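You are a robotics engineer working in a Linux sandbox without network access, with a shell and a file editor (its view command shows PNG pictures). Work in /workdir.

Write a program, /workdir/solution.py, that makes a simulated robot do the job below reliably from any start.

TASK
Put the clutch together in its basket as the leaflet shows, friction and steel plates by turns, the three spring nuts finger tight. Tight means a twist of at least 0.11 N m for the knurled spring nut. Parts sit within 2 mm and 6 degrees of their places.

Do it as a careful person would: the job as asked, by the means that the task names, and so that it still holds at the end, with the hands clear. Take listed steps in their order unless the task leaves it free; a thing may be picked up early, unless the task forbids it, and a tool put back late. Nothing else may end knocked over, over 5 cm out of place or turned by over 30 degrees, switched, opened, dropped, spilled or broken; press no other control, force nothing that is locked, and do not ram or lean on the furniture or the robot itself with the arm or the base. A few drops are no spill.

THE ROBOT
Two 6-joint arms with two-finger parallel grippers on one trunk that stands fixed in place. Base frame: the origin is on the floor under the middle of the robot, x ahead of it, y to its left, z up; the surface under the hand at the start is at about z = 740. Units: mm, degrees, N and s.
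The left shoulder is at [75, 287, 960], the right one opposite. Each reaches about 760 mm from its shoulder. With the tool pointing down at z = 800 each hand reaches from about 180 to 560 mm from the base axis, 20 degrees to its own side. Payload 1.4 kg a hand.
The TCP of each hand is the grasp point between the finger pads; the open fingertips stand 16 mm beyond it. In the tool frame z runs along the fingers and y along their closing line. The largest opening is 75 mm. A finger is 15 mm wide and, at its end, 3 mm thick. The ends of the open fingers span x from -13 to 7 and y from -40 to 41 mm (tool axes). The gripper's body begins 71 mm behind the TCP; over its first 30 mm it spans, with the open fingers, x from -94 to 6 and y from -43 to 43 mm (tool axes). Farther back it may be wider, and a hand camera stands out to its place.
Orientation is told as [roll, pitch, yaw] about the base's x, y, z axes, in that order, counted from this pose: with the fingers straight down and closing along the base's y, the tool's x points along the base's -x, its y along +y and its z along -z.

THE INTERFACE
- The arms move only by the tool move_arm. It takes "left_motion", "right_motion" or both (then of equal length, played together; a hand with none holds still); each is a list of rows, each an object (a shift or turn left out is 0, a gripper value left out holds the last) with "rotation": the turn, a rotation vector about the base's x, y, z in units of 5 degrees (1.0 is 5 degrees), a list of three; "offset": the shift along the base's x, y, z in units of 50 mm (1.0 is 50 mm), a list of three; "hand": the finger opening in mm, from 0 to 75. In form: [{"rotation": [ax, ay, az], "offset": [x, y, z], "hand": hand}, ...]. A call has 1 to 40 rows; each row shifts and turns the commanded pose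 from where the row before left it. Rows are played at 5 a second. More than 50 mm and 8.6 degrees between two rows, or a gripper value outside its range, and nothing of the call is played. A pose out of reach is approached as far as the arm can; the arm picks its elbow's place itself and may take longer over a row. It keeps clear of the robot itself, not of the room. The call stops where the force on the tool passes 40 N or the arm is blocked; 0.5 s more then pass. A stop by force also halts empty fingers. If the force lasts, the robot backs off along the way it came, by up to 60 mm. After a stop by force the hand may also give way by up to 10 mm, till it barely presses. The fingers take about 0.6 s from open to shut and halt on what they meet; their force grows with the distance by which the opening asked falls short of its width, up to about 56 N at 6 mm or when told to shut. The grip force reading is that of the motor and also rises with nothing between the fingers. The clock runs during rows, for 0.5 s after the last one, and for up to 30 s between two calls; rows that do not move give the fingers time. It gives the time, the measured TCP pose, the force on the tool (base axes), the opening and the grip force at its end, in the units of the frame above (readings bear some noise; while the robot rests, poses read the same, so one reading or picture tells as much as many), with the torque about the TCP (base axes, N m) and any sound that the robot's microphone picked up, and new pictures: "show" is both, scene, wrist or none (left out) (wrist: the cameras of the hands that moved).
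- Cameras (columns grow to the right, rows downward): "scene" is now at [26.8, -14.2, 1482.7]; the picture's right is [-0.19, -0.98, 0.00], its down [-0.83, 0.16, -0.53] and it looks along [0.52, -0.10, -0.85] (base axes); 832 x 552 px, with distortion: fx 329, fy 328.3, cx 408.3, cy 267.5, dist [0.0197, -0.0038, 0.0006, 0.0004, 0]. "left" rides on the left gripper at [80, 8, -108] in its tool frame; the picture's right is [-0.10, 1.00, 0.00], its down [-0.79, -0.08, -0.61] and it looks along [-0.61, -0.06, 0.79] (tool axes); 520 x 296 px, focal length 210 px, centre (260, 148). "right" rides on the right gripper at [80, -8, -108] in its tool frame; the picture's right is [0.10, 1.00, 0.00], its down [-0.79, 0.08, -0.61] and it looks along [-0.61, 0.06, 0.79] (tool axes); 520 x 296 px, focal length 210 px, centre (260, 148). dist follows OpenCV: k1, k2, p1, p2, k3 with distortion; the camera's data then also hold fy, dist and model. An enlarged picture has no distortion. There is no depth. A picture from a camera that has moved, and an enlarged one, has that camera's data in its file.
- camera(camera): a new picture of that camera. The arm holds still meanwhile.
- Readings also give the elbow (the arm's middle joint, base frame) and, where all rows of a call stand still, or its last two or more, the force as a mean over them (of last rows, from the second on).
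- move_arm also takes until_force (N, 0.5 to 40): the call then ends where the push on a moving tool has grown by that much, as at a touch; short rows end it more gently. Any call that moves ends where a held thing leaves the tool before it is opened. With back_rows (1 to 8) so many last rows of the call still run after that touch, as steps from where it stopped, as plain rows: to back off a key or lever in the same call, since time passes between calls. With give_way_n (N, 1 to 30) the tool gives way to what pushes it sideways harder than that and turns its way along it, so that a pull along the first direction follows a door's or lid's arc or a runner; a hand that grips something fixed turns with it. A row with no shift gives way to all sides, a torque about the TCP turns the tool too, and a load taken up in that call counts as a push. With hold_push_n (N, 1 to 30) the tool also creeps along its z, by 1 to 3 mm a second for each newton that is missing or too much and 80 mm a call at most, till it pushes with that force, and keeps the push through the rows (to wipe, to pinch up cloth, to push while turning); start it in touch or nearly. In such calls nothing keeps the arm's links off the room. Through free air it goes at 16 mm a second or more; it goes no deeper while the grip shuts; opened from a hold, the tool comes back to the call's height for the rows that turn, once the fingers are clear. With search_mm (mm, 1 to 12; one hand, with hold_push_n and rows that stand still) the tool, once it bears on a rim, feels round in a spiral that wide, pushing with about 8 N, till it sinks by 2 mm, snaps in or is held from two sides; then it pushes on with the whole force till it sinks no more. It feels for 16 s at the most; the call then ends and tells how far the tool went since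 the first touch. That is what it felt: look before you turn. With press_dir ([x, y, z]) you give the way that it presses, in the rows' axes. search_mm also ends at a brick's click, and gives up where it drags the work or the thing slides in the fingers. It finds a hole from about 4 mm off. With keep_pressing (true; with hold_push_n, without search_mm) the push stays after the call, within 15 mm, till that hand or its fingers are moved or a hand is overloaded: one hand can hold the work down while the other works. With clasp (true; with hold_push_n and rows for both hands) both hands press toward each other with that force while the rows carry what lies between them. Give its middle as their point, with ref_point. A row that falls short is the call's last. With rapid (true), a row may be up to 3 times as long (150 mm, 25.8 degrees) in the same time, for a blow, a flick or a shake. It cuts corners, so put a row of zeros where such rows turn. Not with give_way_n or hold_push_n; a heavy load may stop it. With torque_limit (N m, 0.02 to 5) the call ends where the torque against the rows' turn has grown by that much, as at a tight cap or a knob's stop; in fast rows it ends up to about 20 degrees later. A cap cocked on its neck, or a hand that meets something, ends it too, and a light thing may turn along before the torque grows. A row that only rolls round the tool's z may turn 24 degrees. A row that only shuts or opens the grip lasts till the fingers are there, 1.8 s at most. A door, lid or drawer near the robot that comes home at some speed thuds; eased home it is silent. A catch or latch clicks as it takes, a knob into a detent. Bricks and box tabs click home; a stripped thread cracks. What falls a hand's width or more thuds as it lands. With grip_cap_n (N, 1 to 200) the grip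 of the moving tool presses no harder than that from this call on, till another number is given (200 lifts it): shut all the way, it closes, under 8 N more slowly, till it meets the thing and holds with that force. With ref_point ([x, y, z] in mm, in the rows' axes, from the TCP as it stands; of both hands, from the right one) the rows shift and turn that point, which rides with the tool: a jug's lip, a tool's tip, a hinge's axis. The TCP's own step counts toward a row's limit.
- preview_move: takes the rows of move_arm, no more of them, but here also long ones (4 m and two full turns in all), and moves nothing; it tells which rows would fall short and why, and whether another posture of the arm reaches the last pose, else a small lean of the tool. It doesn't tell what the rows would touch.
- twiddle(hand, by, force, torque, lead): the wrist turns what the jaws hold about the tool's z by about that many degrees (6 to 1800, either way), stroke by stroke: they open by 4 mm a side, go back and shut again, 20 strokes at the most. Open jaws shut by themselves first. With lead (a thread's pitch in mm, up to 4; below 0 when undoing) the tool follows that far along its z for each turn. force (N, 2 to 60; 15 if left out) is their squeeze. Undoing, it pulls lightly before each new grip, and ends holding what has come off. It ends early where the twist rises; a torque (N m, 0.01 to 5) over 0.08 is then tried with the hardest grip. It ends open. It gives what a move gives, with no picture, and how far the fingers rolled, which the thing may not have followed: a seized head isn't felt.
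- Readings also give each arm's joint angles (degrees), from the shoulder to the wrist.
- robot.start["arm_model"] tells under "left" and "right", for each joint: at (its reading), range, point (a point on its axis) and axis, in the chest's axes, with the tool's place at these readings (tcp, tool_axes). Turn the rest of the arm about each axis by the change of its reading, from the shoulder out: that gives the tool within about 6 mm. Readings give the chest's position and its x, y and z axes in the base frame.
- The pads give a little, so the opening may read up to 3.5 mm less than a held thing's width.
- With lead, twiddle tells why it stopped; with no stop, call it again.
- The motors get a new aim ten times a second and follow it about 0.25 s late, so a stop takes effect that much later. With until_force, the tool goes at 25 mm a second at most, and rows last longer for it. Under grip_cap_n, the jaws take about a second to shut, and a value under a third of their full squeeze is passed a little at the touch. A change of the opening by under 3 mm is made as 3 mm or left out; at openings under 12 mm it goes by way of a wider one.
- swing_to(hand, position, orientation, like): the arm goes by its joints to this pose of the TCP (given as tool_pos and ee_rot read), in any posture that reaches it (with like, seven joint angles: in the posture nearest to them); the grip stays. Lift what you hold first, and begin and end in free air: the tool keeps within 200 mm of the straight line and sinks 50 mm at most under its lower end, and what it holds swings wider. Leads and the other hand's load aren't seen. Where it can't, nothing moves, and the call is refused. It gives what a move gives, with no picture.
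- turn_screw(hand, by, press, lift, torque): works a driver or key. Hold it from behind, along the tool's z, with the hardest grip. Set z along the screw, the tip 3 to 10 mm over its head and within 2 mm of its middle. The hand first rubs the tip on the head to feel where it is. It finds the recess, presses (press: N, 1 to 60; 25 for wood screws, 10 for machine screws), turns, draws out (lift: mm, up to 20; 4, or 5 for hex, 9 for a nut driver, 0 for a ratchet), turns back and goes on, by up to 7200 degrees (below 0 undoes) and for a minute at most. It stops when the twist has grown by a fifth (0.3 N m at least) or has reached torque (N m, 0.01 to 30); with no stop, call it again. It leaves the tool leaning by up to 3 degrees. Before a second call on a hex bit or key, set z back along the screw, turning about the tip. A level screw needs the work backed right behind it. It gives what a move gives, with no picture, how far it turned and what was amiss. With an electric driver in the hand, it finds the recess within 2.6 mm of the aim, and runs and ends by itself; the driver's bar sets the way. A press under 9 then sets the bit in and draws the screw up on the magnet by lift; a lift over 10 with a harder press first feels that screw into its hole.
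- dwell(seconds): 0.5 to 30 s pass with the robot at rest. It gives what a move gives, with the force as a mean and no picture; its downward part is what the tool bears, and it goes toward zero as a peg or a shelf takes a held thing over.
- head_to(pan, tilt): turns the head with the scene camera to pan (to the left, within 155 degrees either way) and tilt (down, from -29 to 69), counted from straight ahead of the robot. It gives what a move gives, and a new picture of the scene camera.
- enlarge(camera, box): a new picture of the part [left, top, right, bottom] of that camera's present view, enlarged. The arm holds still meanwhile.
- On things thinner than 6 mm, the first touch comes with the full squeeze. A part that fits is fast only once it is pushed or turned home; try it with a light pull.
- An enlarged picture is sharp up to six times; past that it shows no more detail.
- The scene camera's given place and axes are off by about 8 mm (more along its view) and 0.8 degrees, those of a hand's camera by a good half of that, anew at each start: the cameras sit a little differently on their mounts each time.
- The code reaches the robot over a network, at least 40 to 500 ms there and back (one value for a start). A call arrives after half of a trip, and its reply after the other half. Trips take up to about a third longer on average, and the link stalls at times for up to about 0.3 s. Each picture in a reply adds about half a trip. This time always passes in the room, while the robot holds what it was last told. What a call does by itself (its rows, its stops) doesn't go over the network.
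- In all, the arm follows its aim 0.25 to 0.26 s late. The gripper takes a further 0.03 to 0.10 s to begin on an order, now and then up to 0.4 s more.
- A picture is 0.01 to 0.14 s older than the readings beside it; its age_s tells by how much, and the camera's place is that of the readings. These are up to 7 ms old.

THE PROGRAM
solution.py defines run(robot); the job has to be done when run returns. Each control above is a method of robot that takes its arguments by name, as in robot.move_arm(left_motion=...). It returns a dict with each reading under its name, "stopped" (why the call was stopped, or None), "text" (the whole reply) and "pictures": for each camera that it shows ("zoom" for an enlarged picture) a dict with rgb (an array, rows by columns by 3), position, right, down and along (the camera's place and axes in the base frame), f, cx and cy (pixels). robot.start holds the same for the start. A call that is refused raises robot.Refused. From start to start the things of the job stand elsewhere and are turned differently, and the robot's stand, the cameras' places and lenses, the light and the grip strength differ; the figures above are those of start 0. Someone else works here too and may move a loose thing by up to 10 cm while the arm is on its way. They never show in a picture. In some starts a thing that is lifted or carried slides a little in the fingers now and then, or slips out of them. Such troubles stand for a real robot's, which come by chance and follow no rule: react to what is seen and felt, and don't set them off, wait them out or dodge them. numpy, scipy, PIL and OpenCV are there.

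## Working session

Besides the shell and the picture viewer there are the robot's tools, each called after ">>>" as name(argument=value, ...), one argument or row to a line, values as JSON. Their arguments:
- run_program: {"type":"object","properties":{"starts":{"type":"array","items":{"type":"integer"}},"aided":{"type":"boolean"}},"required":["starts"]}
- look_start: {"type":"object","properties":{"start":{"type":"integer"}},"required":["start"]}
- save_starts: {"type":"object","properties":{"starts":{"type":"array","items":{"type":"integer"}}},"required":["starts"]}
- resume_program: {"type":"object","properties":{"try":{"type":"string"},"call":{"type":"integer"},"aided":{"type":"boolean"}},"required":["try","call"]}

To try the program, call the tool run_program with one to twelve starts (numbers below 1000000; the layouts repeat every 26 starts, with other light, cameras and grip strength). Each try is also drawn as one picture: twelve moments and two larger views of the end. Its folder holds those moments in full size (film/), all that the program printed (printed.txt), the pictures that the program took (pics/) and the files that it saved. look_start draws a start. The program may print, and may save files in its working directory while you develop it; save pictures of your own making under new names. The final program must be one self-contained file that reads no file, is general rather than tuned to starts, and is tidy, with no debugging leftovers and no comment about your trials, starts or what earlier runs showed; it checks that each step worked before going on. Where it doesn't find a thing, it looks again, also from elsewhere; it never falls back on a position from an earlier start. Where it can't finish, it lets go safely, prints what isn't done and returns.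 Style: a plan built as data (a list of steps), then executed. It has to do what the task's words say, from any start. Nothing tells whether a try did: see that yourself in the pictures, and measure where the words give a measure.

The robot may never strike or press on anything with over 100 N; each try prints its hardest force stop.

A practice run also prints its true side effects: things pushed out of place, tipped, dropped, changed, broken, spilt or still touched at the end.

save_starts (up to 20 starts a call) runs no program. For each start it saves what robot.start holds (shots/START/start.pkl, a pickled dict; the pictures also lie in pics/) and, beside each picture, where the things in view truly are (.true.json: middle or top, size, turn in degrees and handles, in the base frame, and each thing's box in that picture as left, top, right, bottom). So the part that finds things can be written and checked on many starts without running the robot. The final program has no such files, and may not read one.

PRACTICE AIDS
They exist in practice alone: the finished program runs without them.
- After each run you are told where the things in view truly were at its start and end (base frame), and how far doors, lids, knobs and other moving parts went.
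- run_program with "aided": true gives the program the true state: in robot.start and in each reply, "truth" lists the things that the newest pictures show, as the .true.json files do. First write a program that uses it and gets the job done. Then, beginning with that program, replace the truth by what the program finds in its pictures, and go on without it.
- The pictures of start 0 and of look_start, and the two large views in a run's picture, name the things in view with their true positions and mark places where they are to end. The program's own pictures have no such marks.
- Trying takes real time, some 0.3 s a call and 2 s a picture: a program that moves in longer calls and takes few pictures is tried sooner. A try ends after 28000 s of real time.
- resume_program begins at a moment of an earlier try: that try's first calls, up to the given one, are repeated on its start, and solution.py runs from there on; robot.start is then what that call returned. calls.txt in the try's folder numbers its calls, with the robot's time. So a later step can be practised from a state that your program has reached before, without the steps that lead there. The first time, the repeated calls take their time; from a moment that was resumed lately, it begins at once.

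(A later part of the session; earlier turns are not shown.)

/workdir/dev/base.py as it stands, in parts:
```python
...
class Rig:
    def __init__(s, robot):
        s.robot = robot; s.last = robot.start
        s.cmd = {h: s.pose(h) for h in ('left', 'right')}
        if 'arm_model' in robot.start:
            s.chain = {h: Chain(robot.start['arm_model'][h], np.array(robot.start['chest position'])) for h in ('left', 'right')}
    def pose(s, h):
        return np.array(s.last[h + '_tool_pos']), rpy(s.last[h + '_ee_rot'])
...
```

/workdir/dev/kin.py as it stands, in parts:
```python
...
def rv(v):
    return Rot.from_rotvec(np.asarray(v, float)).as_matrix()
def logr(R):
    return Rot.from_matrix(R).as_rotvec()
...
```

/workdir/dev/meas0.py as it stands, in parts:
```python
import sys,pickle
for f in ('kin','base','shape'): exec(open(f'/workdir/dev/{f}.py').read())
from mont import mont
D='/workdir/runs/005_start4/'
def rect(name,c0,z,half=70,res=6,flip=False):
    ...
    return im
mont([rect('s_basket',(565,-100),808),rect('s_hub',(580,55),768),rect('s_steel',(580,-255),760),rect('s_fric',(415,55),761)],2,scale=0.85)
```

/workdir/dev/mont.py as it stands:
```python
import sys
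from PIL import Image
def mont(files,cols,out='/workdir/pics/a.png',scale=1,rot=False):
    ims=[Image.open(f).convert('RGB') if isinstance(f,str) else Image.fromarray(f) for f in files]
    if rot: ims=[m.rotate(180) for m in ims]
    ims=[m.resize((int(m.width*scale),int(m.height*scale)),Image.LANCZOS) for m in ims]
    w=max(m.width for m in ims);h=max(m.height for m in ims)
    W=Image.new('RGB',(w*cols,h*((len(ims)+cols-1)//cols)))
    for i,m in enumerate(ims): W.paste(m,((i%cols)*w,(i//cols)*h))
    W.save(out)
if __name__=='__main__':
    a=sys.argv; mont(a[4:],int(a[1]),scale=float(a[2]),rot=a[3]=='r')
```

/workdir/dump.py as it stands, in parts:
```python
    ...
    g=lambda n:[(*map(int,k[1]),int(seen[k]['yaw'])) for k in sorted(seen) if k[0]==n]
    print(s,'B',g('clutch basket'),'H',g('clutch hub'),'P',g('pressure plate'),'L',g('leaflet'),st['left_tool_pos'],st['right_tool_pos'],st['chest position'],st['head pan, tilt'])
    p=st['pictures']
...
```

View /workdir/pics/a.png

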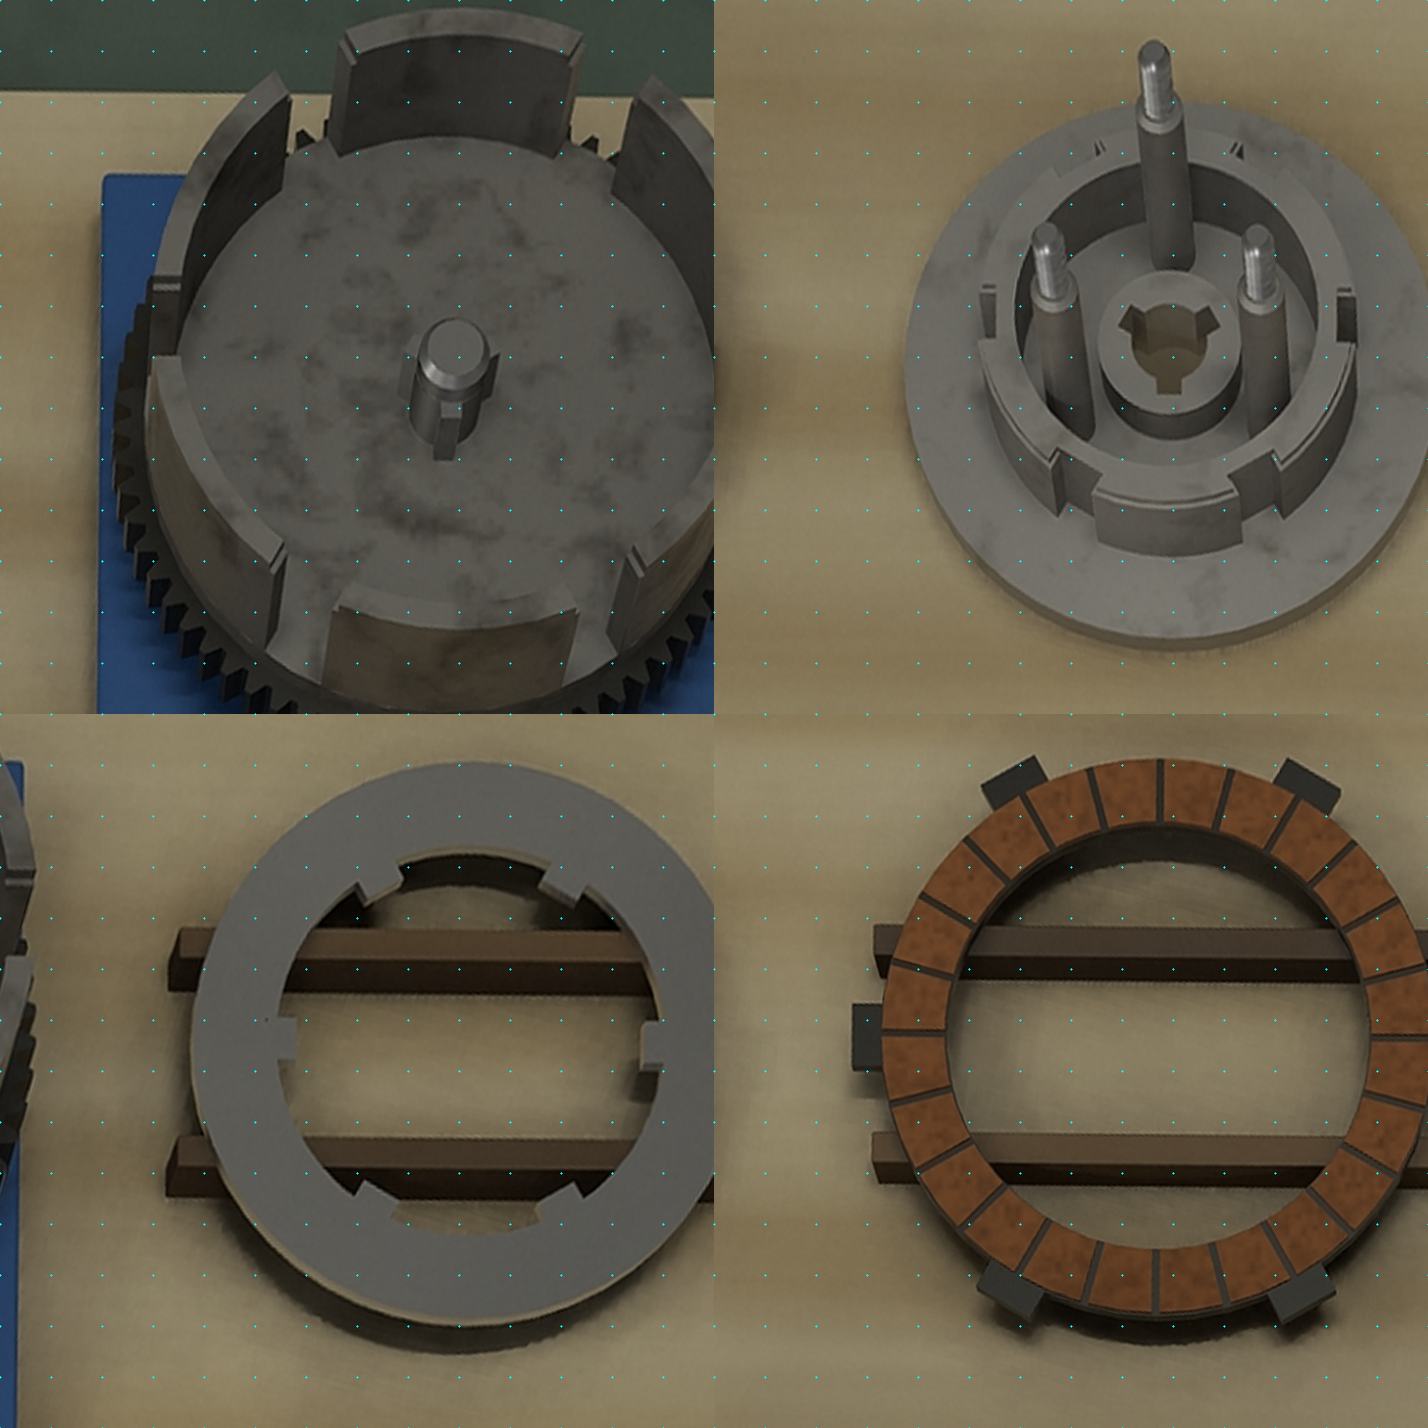

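```bash
cd /workdir; cat > dev/shape.py <<'E'
import cv2
def unit(v):
    return v / np.linalg.norm(v, axis=-1, keepdims=True)
def polar(r, deg, z=0.0):
    return np.array([r * math.cos(math.radians(deg)), r * math.sin(math.radians(deg)), z])
def frame(p=(0, 0, 0), R=np.eye(3)):
    T = np.eye(4); T[:3, :3] = R; T[:3, 3] = p
    return T
def upright(p, yaw=0.0):
    return frame(p, rv([0, 0, math.radians(yaw)]))
inv = np.linalg.inv
UP = np.array([0.0, 0.0, 1.0])
def put(T, P):
    return P @ T[:3, :3].T + T[:3, 3]

class Cyl:
    def __init__(self, r, z0, z1, at=(0, 0, 0), cut=False):
        self.r, self.z0, self.z1, self.at, self.cut = r, z0, z1, np.array(at, float), cut
    def covers(self, x, y):
        return (x - self.at[0]) ** 2 + (y - self.at[1]) ** 2 < self.r ** 2
    def edges(self, like=None):
        n = int(14 + 3.2 * (like or self).r)
        a = (np.arange(n) + 0.37) * 2 * math.pi / n
        out, along = np.c_[np.cos(a), np.sin(a), 0 * a], np.c_[-np.sin(a), np.cos(a), 0 * a]
        return [(self.at + self.r * out + z * UP, along) for z in (self.z0, self.z1)]

class Bar:
    def __init__(self, deg, r0, r1, width, z0, z1, cut=False, side=0.0):
        self.u, self.v = polar(1, deg), polar(1, deg + 90)
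        self.r0, self.r1, self.half, self.z0, self.z1, self.cut, self.side = r0, r1, width / 2, z0, z1, cut, side
    def covers(self, x, y):
        u, v = x * self.u[0] + y * self.u[1], x * self.v[0] + y * self.v[1]
        return (u > self.r0) & (u < self.r1) & (np.abs(v - self.side) < self.half)
    def lines(self):
        c = [r * self.u + (w * self.half + self.side) * self.v for r, w in ((self.r0, -1), (self.r1, -1), (self.r1, 1), (self.r0, 1))]
        L = [(c[i] + z * UP, c[i - 1] + z * UP) for i in range(4) for z in (self.z0, self.z1)]
        return L + [(p + self.z0 * UP, p + self.z1 * UP) for p in c]
    def edges(self, like=None):
        out = []
        for (a, b), (c, d) in zip(self.lines(), (like or self).lines()):
            n = int(1 + np.linalg.norm(d - c) / (1.2 if np.linalg.norm(d - c) < 30 else 2.5))
            out.append((a + np.outer((np.arange(n) + 0.5) / n, b - a), np.tile(unit(b - a), (n, 1))))
        return out

class Posts:
    """Upright edges that lie where a slot cuts a round wall."""
    cut = False
    def __init__(self, deg, r, width, z0, z1):
        self.z0, self.z1 = z0, z1
        self.at = [polar(math.sqrt(r * r - width * width / 4), deg) + s * polar(width / 2, deg + 90) for s in (-1, 1)]
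    def covers(self, x, y):
        return np.zeros(np.shape(x), bool)
    def edges(self, like=None):
        n = int(((like or self).z1 - (like or self).z0) / 1.5)
        z = self.z0 + (np.arange(n) + 0.5) / n * (self.z1 - self.z0)
        return [(p + np.outer(z, UP), np.tile(UP, (n, 1))) for p in self.at]

class Shape:
    CELL = 0.25
    def __init__(self, solids, marks=()):
        self.solids = solids
        P, T = (np.vstack(a) for a in zip(*[e for s in solids for e in s.edges()]))
        a = unit(np.cross(T, np.where(np.abs(T[:, 2:]) > 0.5, [1.0, 0, 0], UP)))
        ang = (np.arange(12) + 0.5) * math.pi / 6
        D = a[:, None] * np.cos(ang)[:, None] + np.cross(T, a)[:, None] * np.sin(ang)[:, None]
        full = self.inside(P[:, None] + 0.2 * D)
        n = full.sum(1)
        self.keep = ((n >= 2) & (n <= 4)) | ((n >= 8) & (n <= 10))
        free = unit((D * ~full[..., None]).sum(1) + 1e-9)
        self.P, self.T, self.free = P[self.keep], T[self.keep], free[self.keep]
        for p, t in marks:
            self.P, self.T, self.free = np.vstack([self.P, p]), np.vstack([self.T, t]), np.vstack([self.free, 0 * p + UP])
        self.size = np.abs(self.P[:, :2]).max() + 1
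        self.top = self.P[:, 2].max()
        g = np.arange(-self.size, self.size, self.CELL) + self.CELL / 2
        X, Y = np.meshgrid(g, g, indexing='ij')
        self.lo, self.hi = np.full(X.shape, 1e3, 'f4'), np.full(X.shape, -1e3, 'f4')
        for s in solids:
            m = s.covers(X, Y)
            if s.cut:
                self.hi[m] = np.minimum(self.hi[m], s.z0)
            else:
                self.hi[m], self.lo[m] = np.maximum(self.hi[m], s.z1), np.minimum(self.lo[m], s.z0)
    def inside(self, P):
        full = np.zeros(P.shape[:-1], bool)
        for s in self.solids:
            m = s.covers(P[..., 0], P[..., 1]) & (P[..., 2] > s.z0) & (P[..., 2] < s.z1)
            full = full & ~m if s.cut else full | m
        return full
    def outline(self, eye, solids=None, keep=None):
        """Edge points with their directions and their open side, with the flanks of the round pieces as seen from eye."""
        P, F = [np.zeros((0, 3))], [np.zeros((0, 3))]
        for s, like in zip(solids or self.solids, self.solids):
            if isinstance(s, Cyl) and not s.cut and like.z1 - like.z0 > 2.5:
                d = (eye - s.at)[:2]
                n = int((like.z1 - like.z0) / 1.0)
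                z = s.z0 + (np.arange(n) + 0.5) / n * (s.z1 - s.z0)
                for sign in (-1, 1):
                    out = polar(1, math.degrees(math.atan2(d[1], d[0]) + sign * math.acos(min(1, s.r / np.linalg.norm(d)))))
                    P.append(s.at + s.r * out + np.outer(z, UP)); F.append(np.tile(out, (n, 1)))
        P, F = np.vstack(P), np.vstack(F)
        if keep is None: keep = self.inside(P - 0.2 * F) & ~self.inside(P + 0.2 * F)
        self.flank = keep
        return np.vstack([self.P, P[keep]]), np.vstack([self.T, 0 * P[keep] + UP]), np.vstack([self.free, F[keep]])
    def hides(self, P, eye):
        """Which of the points P the shape hides from eye (both in its own frame)."""
        D = unit(eye - P) + 1e-9
        a, b = (np.array([-self.size, -self.size, -0.1]) - P) / D, (np.array([self.size, self.size, self.top]) - P) / D
        t0, t1 = np.maximum(np.minimum(a, b).max(1), 0.3), np.maximum(a, b).min(1)
        hidden = np.zeros(len(P), bool)
        k = np.flatnonzero(t1 > t0)
        if len(k):
            t = np.minimum(t0[k, None] + np.arange(0, (t1 - t0)[k].max(), 0.9), t1[k, None]).astype('f4')
            P, D = P[k].astype('f4'), D[k].astype('f4')
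            i, j = (np.clip(((P[:, c, None] + t * D[:, c, None] + self.size) / self.CELL).astype(int), 0, len(self.lo) - 1) for c in (0, 1))
            z = P[:, 2, None] + t * D[:, 2, None]
            hidden[k] = ((z > self.lo[i, j]) & (z < self.hi[i, j])).any(1)
        return hidden

SIX, THREE = range(30, 390, 60), (0, 120, 240)
DIM = dict(
 basket=dict(base=68, bz=11, fr=61, f0=32, floor=36, wi=55, wo=60, top=59, slot=13.5, mouth=15.5, step=57.5, sr=7, sz=49, tr=5.5, tz=50.5, kr=10, kw=4, kz=46),
 hub=dict(fr=52.5, fz=4, do=36.8, dz=17, to=36, tz=18, di=30, gr=33.3, gw=10, gm=12, br=14, bz=12, bore=7.5, kr=10.6, kw=5, pc=24, pr=4.5, pz=38, sr=3, top=50),
 steel=dict(ro=54, ri=37.5, t=2, tr=33.8, tw=8.5),
 friction=dict(ro=54, ri=41.5, t=3.5, tr=59.5, tw=12.5, z0=0.6, z1=2.9),
 pressure=dict(ro=53.5, t=4, ri=50.5, rz=6, kr=7.5, top=20, pc=24, hr=5),
 spring=dict(ro=7.5, ri=5.3, top=20), nut=dict(ro=9, ri=3.5, top=13))
def solids(kind, d):
    d = type('D', (), d)
    if kind == 'basket':
        return ([Cyl(d.wo, d.floor, d.top), Cyl(d.wi, d.floor, 70, cut=True)] + [Bar(a, 50, 65, d.slot, d.floor, 70, True) for a in SIX] + [Bar(a, 50, 65, d.mouth, d.step, 70, True) for a in SIX]
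            + [Posts(a, r, d.slot, d.floor, d.step) for a in SIX for r in (d.wi, d.wo)]
            + [Bar(0, -d.base, d.base, 2 * d.base, 0, d.bz), Cyl(d.fr, d.f0, d.floor), Cyl(d.sr, d.floor, d.sz), Cyl(d.tr, d.sz, d.tz)] + [Bar(a + 60, 5, d.kr, d.kw, d.floor, d.kz) for a in THREE])
    if kind == 'hub':
        return ([Cyl(d.do, d.fz, d.dz), Cyl(d.to, d.dz, d.tz), Cyl(d.di, d.fz, 70, cut=True)] + [Bar(a, d.gr, 40, d.gw, d.fz, 70, True) for a in SIX] + [Bar(a, d.gr, 40, d.gm, d.dz, 70, True) for a in SIX]
            + [Posts(a, d.do, d.gw, d.fz, d.dz) for a in SIX]
            + [Cyl(d.fr, 0, d.fz), Cyl(d.br, d.fz, d.bz), Cyl(d.bore, -9, 70, cut=True)] + [Bar(a + 60, 5, d.kr, d.kw, -9, 70, True) for a in THREE]
            + [Cyl(d.pr, d.fz, d.pz, polar(d.pc, a)) for a in THREE] + [Cyl(d.sr, d.pz, d.top, polar(d.pc, a)) for a in THREE])
    if kind == 'steel':
        return [Cyl(d.ro, 0, d.t), Cyl(d.ri, -9, 9, cut=True)] + [Bar(a, d.tr, 40, d.tw, 0, d.t) for a in SIX]
    if kind == 'friction':
        return [Cyl(d.ro, 0, d.t), Cyl(d.ri, -9, 9, cut=True)] + [Bar(a, 50, d.tr, d.tw, d.z0, d.z1) for a in SIX]
    if kind == 'pressure':
        return [Cyl(d.ro, 0, d.rz), Cyl(d.ri, d.t, 30, cut=True), Cyl(d.kr, d.t, d.top)] + [Cyl(d.hr, -9, 30, polar(d.pc, a), True) for a in THREE]
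    return [Cyl(d.ro, 0, d.top), Cyl(d.ri, -9, 30, cut=True)]
E
cat > dev/fit.py <<'E'
class View:
    """A picture with its camera; the pose may be refined, within sigma (mm, degrees) of where it began."""
    def __init__(self, pic, pose=None, sigma=None):
        self.rgb = pic['rgb']
        self.img = cv2.GaussianBlur(np.sqrt(self.rgb.astype('f4') + 8) * 16, (0, 0), 0.9)
        self.f, self.c = np.array([pic['f'], pic.get('fy', pic['f'])]), np.array([pic['cx'], pic['cy']]) - 0.5
        told = frame(pic['position'], Rot.from_matrix(np.c_[pic['right'], pic['down'], pic['along']]).as_matrix())
        self.told = told
        self.T = told.copy() if pose is None else pose.copy()
        self.sigma = sigma
        self.blocks = []
    def local(self, P):
        return (P - self.T[:3, 3]) @ self.T[:3, :3]
    def pixel(self, P):
        Q = self.local(P)
        return self.c + self.f * Q[..., :2] / np.maximum(Q[..., 2:], 1)
    def within(self, uv, margin):
        return ((uv > margin) & (uv < np.array(self.img.shape[1::-1]) - 1 - margin)).all(-1)
    def profile(self, uv, normal, reach):
        """Edge strength across each point, at whole pixels from -reach to reach."""
        s = np.arange(-reach - 1, reach + 2)
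        side = normal[:, ::-1] * [-1, 1]
        total = 0
        for t in (-1.5, 0, 1.5):
            xy = ((uv + t * side)[:, None] + s[:, None] * normal[:, None]).astype('f4')
            total = total + cv2.remap(self.img, xy[..., 0], xy[..., 1], cv2.INTER_LINEAR, borderMode=cv2.BORDER_REPLICATE)
        return np.linalg.norm(total[:, 2:] - total[:, :-2], axis=2) / (6 * math.sqrt(3))

class Body:
    def __init__(self, kind, T, sigma=None):
        self.kind, self.shape, self.T, self.sigma = kind, SHAPES[kind], T.copy(), sigma

def visible(view, body, bodies):
    eye = view.T[:3, 3]
    P, T, F = body.shape.outline(put(inv(body.T), eye))
    W = put(body.T, P + 0.35 * F)
    ok = view.within(view.pixel(W), 3) & (view.local(W)[:, 2] > 30)
    for other in bodies:
        k = np.flatnonzero(ok)
        back = inv(other.T)
        ok[k] = ~other.shape.hides(put(back, W[k]), put(back, eye))
    for block in view.blocks:
        ok &= ~block.hides(W, eye)
    return P[ok], T[ok], ok

def across(view, body, P, T):
    W = put(body.T, P)
    uv = view.pixel(W)
    t = view.pixel(W + 0.1 * T @ body.T[:3, :3].T) - uv
    return uv, unit(t[:, ::-1] * [1, -1] + 1e-9)

def peaks(view, uv, normal, reach):
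    """Offsets and strengths of the three clearest edges across each point."""
    g = view.profile(uv, normal, reach + 1)
    a, b, c = g[:, :-2], g[:, 1:-1], g[:, 2:]
    near = cv2.dilate(g, np.ones((1, 9), 'u1'))[:, 1:-1]
    good = np.where((b >= a) & (b > c) & (b > 0.3 * near), b, 0)
    off = np.arange(-reach, reach + 1) + 0.5 * (a - c) / np.minimum(a - 2 * b + c, -1e-6)
    k = np.argsort(-good, axis=1)[:, :3]
    return np.take_along_axis(off, k, 1), np.take_along_axis(good, k, 1)

def nudge(T, x, pivot):
    R = rv(np.radians(x[3:]))
    return frame(pivot + R @ (T[:3, 3] - pivot) + x[:3], R @ T[:3, :3])

def jac(view, W, normal):
    Q = view.local(W)
    n = normal * view.f / Q[:, 2:]
    return np.c_[n, -(n * Q[:, :2]).sum(1) / Q[:, 2]] @ view.T[:3, :3].T

def draw(view, bodies, scale=1):
    im = cv2.resize(view.rgb, None, fx=scale, fy=scale, interpolation=cv2.INTER_CUBIC)
    for b in bodies:
        P, T, _ = visible(view, b, bodies)
        for u, v in (view.pixel(put(b.T, P)) + 0.5) * scale - 0.5:
            im[int(round(v)), int(round(u))] = (0, 255, 255) if b.kind != 'basket' else (255, 255, 0)
    return im

def slide(view, body, bodies, reach, among=None):
    """The shift in the picture (pixels) at which the edges of body fit best, and their mean score there."""
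    uv, normal = (np.vstack(a) for a in zip(*[across(view, b, *visible(view, b, bodies)[:2]) for b in (among or [body])]))
    gx, gy = (cv2.Sobel(view.img, cv2.CV_32F, a, 1 - a) / 8 for a in (1, 0))
    k = np.round(np.arctan2(normal[:, 1], normal[:, 0]) / math.pi * 8).astype(int) % 8
    H, W = gx.shape[:2]
    score = np.zeros((2 * reach + 1, 2 * reach + 1), 'f4')
    whole = np.sqrt((gx * gx + gy * gy).sum(2)) + 1e-6
    for i in range(8):
        g = np.linalg.norm(gx * math.cos(i * math.pi / 8) + gy * math.sin(i * math.pi / 8), axis=2)
        m = (g / whole) ** 6 * g / (g + 5)
        m = cv2.copyMakeBorder(cv2.GaussianBlur(m.astype('f4'), (0, 0), 1.5), reach, reach, reach, reach, cv2.BORDER_CONSTANT, value=float(m.mean()))
        for u, v in np.round(uv[k == i]).astype(int):
            score += m[v:v + 2 * reach + 1, u:u + 2 * reach + 1]
    v, u = np.unravel_index(score.argmax(), score.shape)
    return np.array([u - reach, v - reach]), score.max() / max(len(uv), 1)
E
cat > dev/meas1.py <<'E'
import sys,pickle,time
for f in ('kin','base','shape','fit'): exec(open(f'/workdir/dev/{f}.py').read())
from mont import mont
import os
if os.path.exists('dim.pkl'):
    for k,v in pickle.load(open('dim.pkl','rb')).items(): DIM[k].update(v)
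D='/workdir/runs/005_start4/'
t=time.time();SHAPES={k:Shape(solids(k,DIM[k])) for k in DIM};print(time.time()-t,{k:len(s.P) for k,s in SHAPES.items()})
SET={'basket':(upright((565,-100,749)),['s_basket','z_basket0','z_basket1','z_basket2']),
'hub':(upright((580,55,749)),['s_hub','z_hub0','z_hub1','z_hub2']),
'steel':(upright((580,-255,758)),['s_steel','z_steel0','z_steel1']),
'friction':(upright((415,55,758)),['s_fric','z_fric0','z_fric1']),
'pressure':(upright((382,-440,749),-82),['s_pp','z_pp0','z_pp1'])}
def calib(kind,free,fixed=()):
    T,names=SET[kind]; body=Body(kind,T)
    views=[View(pickle.load(open(D+n+'.pkl','rb'))) for n in names]
    for v in views:
        for it in range(2):
            s,sc=slide(v,body,[body],110 if it==0 else 20)
            z=v.local(T[:3,3])[2]
            v.T[:3,3]-=v.T[:3,:2]@(s*z/v.f)
    keys=[k for k in DIM[kind] if k not in fixed] if free else []
    d0=dict(DIM[kind])
    for it,(reach,sig) in enumerate([(12,6),(12,5),(10,4),(8,3),(6,2),(6,2),(5,1.5),(5,1.5),(5,1.2),(4,1),(4,1),(4,.8),(4,.8),(4,.8),(4,.8)]):
        ks=keys if it>4 else []
        n=6*len(views)+len(ks);H=np.zeros((n,n));g=np.zeros(n);res=[]
        sh=body.shape
        for i,v in enumerate(views):
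            P,Tn,ok=visible(v,body,[body]);fl=sh.flank
            uv,nr=across(v,body,P,Tn); off,st=peaks(v,uv,nr,reach)
            w=st/(st+3)*np.exp(-off**2/2/sig**2)*(st>1); k=w.argmax(1); ar=np.arange(len(k)); r=off[ar,k]; w=w[ar,k]
            W=put(body.T,P); G=jac(v,W,nr)
            J=np.zeros((len(r),n)); J[:,6*i:6*i+6]=-np.c_[G,np.cross(W-T[:3,3],G)*math.pi/180]
            for j,key in enumerate(ks):
                so=solids(kind,{**DIM[kind],key:DIM[kind][key]+0.01})
                P2=np.vstack([e[0] for s,l in zip(so,sh.solids) for e in s.edges(l)])[sh.keep]
                P2=np.vstack([P2,sh.outline(put(inv(body.T),v.T[:3,3]),so,fl)[0][len(P2):]])[ok]
                J[:,6*len(views)+j]=((P2-P)@body.T[:3,:3].T*G).sum(1)/0.01
            H+=J.T@(J*w[:,None]);g+=J.T@(r*w);res.append((round(float(np.sqrt((w*r*r).sum()/w.sum())),2),round(float(w.mean()),2)))
        H+=np.eye(n)*0.01
        for j,key in enumerate(ks): H[6*len(views)+j,6*len(views)+j]+=5; g[6*len(views)+j]+=0.5*(d0[key]-DIM[kind][key])
        x=np.linalg.solve(H,g)
        for i,v in enumerate(views): v.T=nudge(v.T,x[6*i:6*i+6],T[:3,3])
        for j,key in enumerate(ks): DIM[kind][key]+=float(x[6*len(views)+j])
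        if ks: body.shape=SHAPES[kind]=Shape(solids(kind,DIM[kind]))
    print(kind,res,{k:round(v,2) for k,v in DIM[kind].items()})
    for v in views: print('    ',v.T[:3,3]-v.told[:3,3],np.degrees(logr(v.T[:3,:3]@v.told[:3,:3].T)))
    return [draw(v,[body],1 if v.rgb.shape[1]>600 else 2)[:592,100:932] if v.rgb.shape[1]<600 else draw(v,[body]) for v in views]
if __name__=='__main__':
    ims=[]
    for k,fx in (('basket',['base','floor']),('hub',['pc']),('steel',['ro']),('friction',['ro']),('pressure',['pc'])):
        if k in sys.argv[2:]: ims+=calib(k,sys.argv[1]=='1',fx)
    mont(ims,2)
E
cd dev; time python3 meas1.py 1 basket
```

```text
0.13706731796264648 {'basket': 2031, 'hub': 1576, 'steel': 564, 'friction': 648, 'pressure': 621, 'spring': 76, 'nut': 84}
basket [(0.36, 0.59), (0.69, 0.17), (0.64, 0.2), (0.67, 0.2)] {'base': 68, 'bz': 11.77, 'fr': 60.12, 'f0': 32.2, 'floor': 36, 'wi': 54.97, 'wo': 60.23, 'top': 59.08, 'slot': 13.22, 'mouth': 15.03, 'step': 57.4, 'sr': 7.06, 'sz': 48.52, 'tr': 5.44, 'tz': 51.57, 'kr': 9.81, 'kw': 4.15, 'kz': 47.06}
     [-1.75 14.39 -4.11] [-0.03  0.18  0.57]
     [-12.15 -13.54 -21.69] [0.86 3.12 0.61]
     [ -2.96 -17.06 -22.45] [-0.37  0.06  0.96]
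     [  4.56  -5.47 -22.58] [-0.37  0.85  0.77]
real	0m5.984s
user	0m9.440s
sys	0m0.200s
```

View /workdir/pics/a.png

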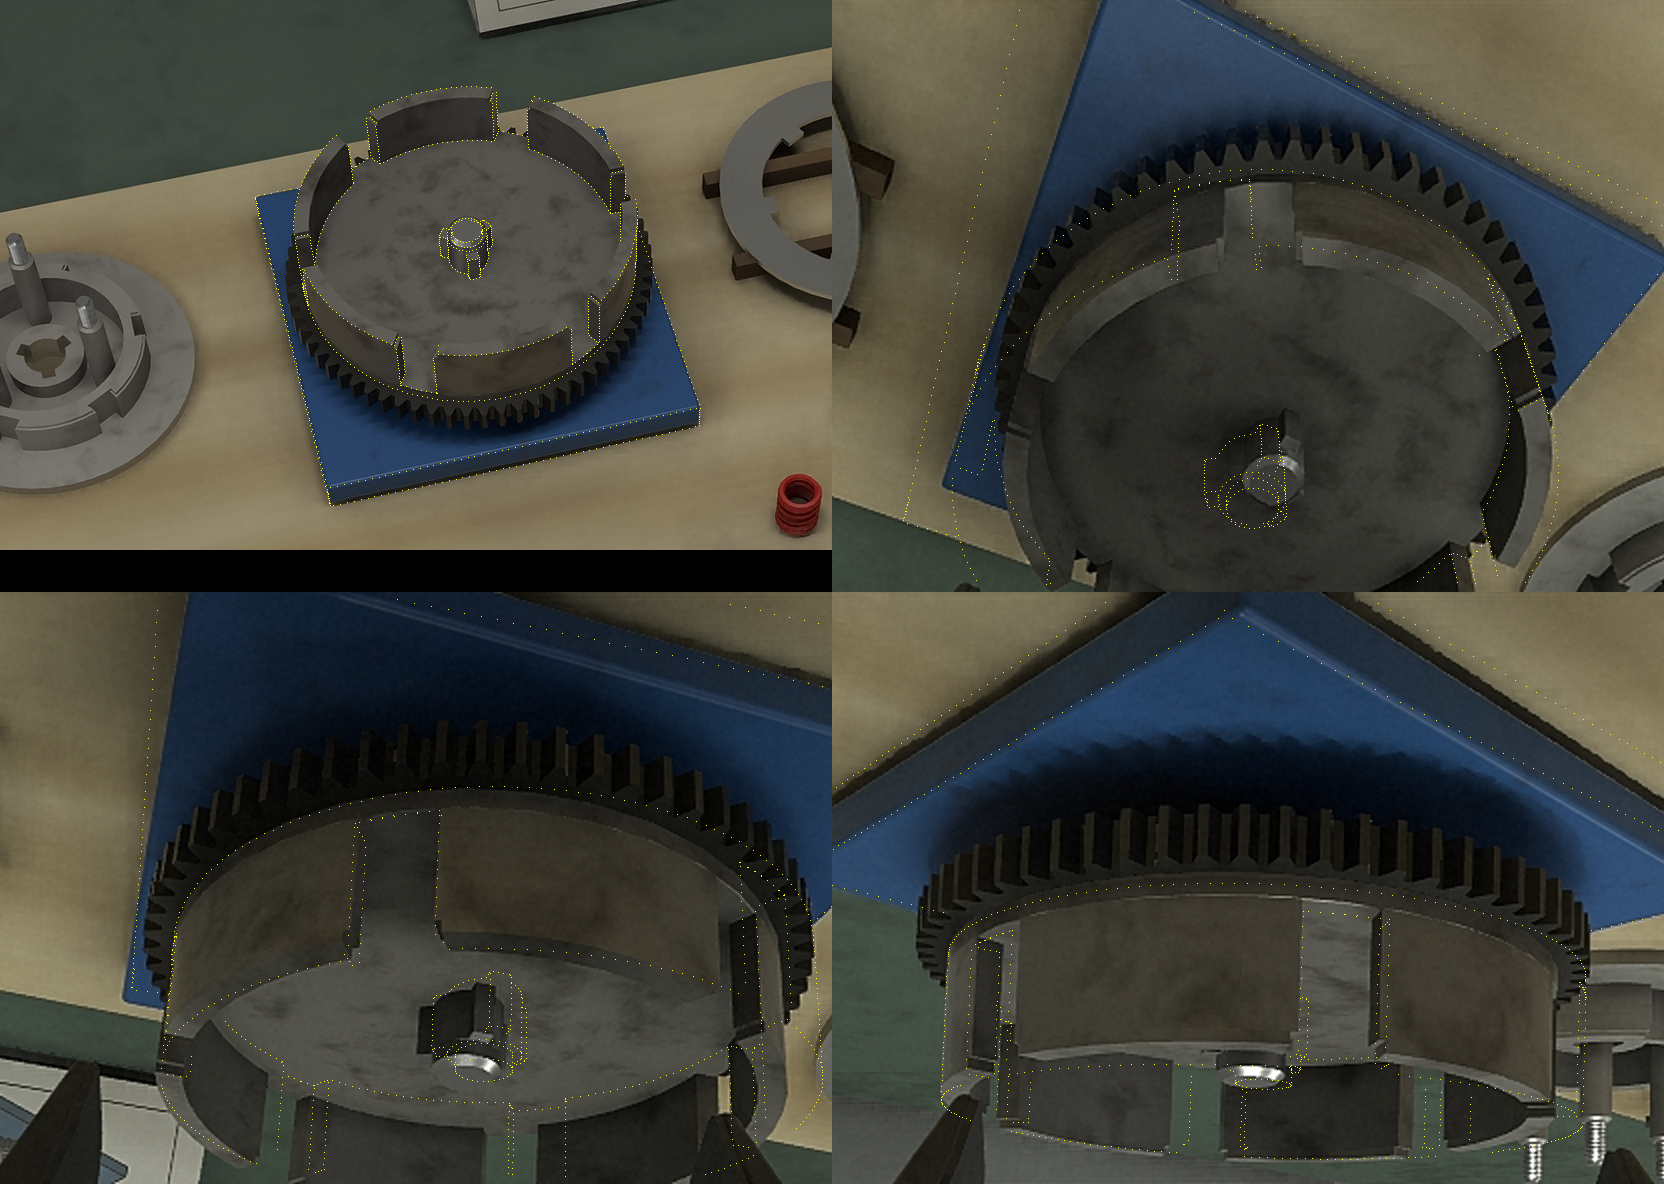

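```bash
cd /workdir/dev; python3 - <<'E'
s=open('fit.py').read()
s=s[:s.index('def slide(')]
s+='''
def edge_maps(view):
    """How clearly an edge runs through each place of the picture at half size, for eight directions."""
    if not hasattr(view, 'maps'):
        gx, gy = (cv2.Sobel(view.img, cv2.CV_32F, a, 1 - a) / 8 for a in (1, 0))
        xx, xy, yy = (gx * gx).mean(2), (gx * gy).mean(2), (gy * gy).mean(2)
        view.maps = []
        for i in range(8):
            c, s = math.cos(i * math.pi / 8), math.sin(i * math.pi / 8)
            g = np.maximum(c * c * xx + 2 * c * s * xy + s * s * yy, 0)
            m = (g / (xx + yy + 1e-6)) ** 4 * g / (g + 6)
            m = cv2.resize(cv2.GaussianBlur(m, (0, 0), 1.6), None, fx=0.5, fy=0.5, interpolation=cv2.INTER_AREA)
            view.maps.append(m - 0.7 * cv2.blur(m, (15, 15)))
    return view.maps

def slide(view, uv, normal, reach):
    """The shift in the picture (pixels) at which these edge points fit best, and their mean score there."""
    r = int(reach / 2) + 1
    k = np.round(np.arctan2(normal[:, 1], normal[:, 0]) / math.pi * 8).astype(int) % 8
    score = np.zeros((2 * r + 1, 2 * r + 1), 'f4')
    for i, m in enumerate(edge_maps(view)):
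        m = cv2.copyMakeBorder(m, r, r + 1, r, r + 1, cv2.BORDER_CONSTANT, value=0)
        for u, v in np.round(uv[(k == i) & view.within(uv, 0)] / 2 - 0.25).astype(int):
            score += m[v:v + 2 * r + 1, u:u + 2 * r + 1]
    v, u = np.unravel_index(score.argmax(), score.shape)
    return 2.0 * np.array([u - r, v - r]), score.max() / max(len(uv), 1)
'''
open('fit.py','w').write(s)
s=open('meas1.py').read()
a=s.index("    for v in views:\n        for it");b=s.index("    keys=")
s=s[:a]+'''    for v in views:
        rng=np.random.default_rng(0);best=(-1,v.T.copy())
        for it in range(150 if v.rgb.shape[1]<600 else 8):
            sg=0 if it<2 else 1 if it<60 else .4
            v.T=nudge(best[1],sg*rng.normal(size=6)*[4,4,4,1.5,1.5,1.5],T[:3,3])
            uv,nr=across(v,body,*visible(v,body,[body])[:2])
            s,sc=slide(v,uv[::2],nr[::2],120 if it<20 else 40)
            v.T=nudge(v.T,np.r_[0,0,0,np.degrees(v.T[:3,:2]@([s[1],-s[0]]/v.f))],v.T[:3,3])
            if sc>best[0]: best=(sc,v.T.copy())
        v.T=best[1]
'''+s[b:]
s=s.replace("[(12,6),(12,5),(10,4),(8,3),","[(10,4),(10,4),(8,3),(8,3),(8,3),")
open('meas1.py','w').write(s)
E
export OMP_NUM_THREADS=1 OPENBLAS_NUM_THREADS=1; time python3 meas1.py 1 basket steel friction; time python3 meas1.py 1 hub pressure
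```

```text
0.11589670181274414 {'basket': 2031, 'hub': 1576, 'steel': 564, 'friction': 648, 'pressure': 621, 'spring': 76, 'nut': 84}
basket [(0.37, 0.59), (0.7, 0.15), (0.34, 0.59), (0.35, 0.59)] {'base': 68, 'bz': 11.4, 'fr': 60.14, 'f0': 32.41, 'floor': 36, 'wi': 55.03, 'wo': 60.19, 'top': 59.19, 'slot': 13.21, 'mouth': 14.94, 'step': 57.61, 'sr': 7.05, 'sz': 50.66, 'tr': 5.89, 'tz': 50.38, 'kr': 9.78, 'kw': 4.14, 'kz': 47.1}
     [-1.11 14.17 -3.29] [-0.01  0.24  0.57]
     [-3.39 -1.38  3.74] [-4.16  6.4  -1.09]
     [ -1.46 -22.08  -0.48] [-2.82  4.48  3.76]
     [  5.05 -17.26  -8.05] [-1.99  3.01  3.42]
steel [(0.29, 0.59), (0.46, 0.62), (0.3, 0.65)] {'ro': 54, 'ri': 37.5, 't': 1.83, 'tr': 33.72, 'tw': 8.17}
     [-0.22 14.19 -3.47] [0.01 0.29 0.59]
     [-15.03 -13.74   9.76] [0.29 5.24 3.53]
     [ -4.39 -15.98   0.13] [-1.04  4.75  3.75]
friction [(0.39, 0.62), (0.4, 0.6), (0.41, 0.62)] {'ro': 54, 'ri': 41.5, 't': 3.3, 'tr': 59.92, 'tw': 12.13, 'z0': 0.78, 'z1': 2.53}
     [-3.79 14.97 -2.25] [-0.12  0.08  0.54]
     [-2.39  6.41  3.19] [ 0.07 -0.4   0.27]
     [-4.33  9.03  1.08] [ 0.53  0.54 -0.14]
0.11989378929138184 {'basket': 2031, 'hub': 1576, 'steel': 564, 'friction': 648, 'pressure': 621, 'spring': 76, 'nut': 84}
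hub [(0.34, 0.56), (0.38, 0.42), (0.35, 0.51), (0.37, 0.5)] {'fr': 56.41, 'fz': 4.28, 'do': 39.43, 'dz': 18.07, 'to': 38.39, 'tz': 19.39, 'di': 31.36, 'gr': 35.19, 'gw': 9.75, 'gm': 11.75, 'br': 14.93, 'bz': 11.74, 'bore': 7.5, 'kr': 11.61, 'kw': 5.05, 'pc': 24, 'pr': 4.77, 'pz': 40.7, 'sr': 3.03, 'top': 53.21}
     [-34.37  11.25  42.55] [-0.1   0.33  0.55]
     [-12.48  12.22  16.58] [ 0.29  0.89 -0.26]
     [-20.29  11.83   7.05] [ 0.53  0.66 -0.39]
     [-17.22  17.62   4.38] [ 0.35  0.77 -0.34]
pressure [(0.59, 0.37), (0.27, 0.55), (0.57, 0.41)] {'ro': 53.07, 't': 5.07, 'ri': 50.97, 'rz': 5.92, 'kr': 7.68, 'top': 19.74, 'pc': 24, 'hr': 5.0}
     [-30.66 -12.36  -4.6 ] [ 2.11 -2.24  0.7 ]
     [ 3.43 -7.82  3.09] [3.91 2.88 4.37]
     [-5.11 -8.05 -6.41] [1.28 2.11 5.59]
real	0m12.554s
user	0m12.421s
sys	0m0.132s

real	0m10.889s
user	0m10.770s
sys	0m0.116s
```

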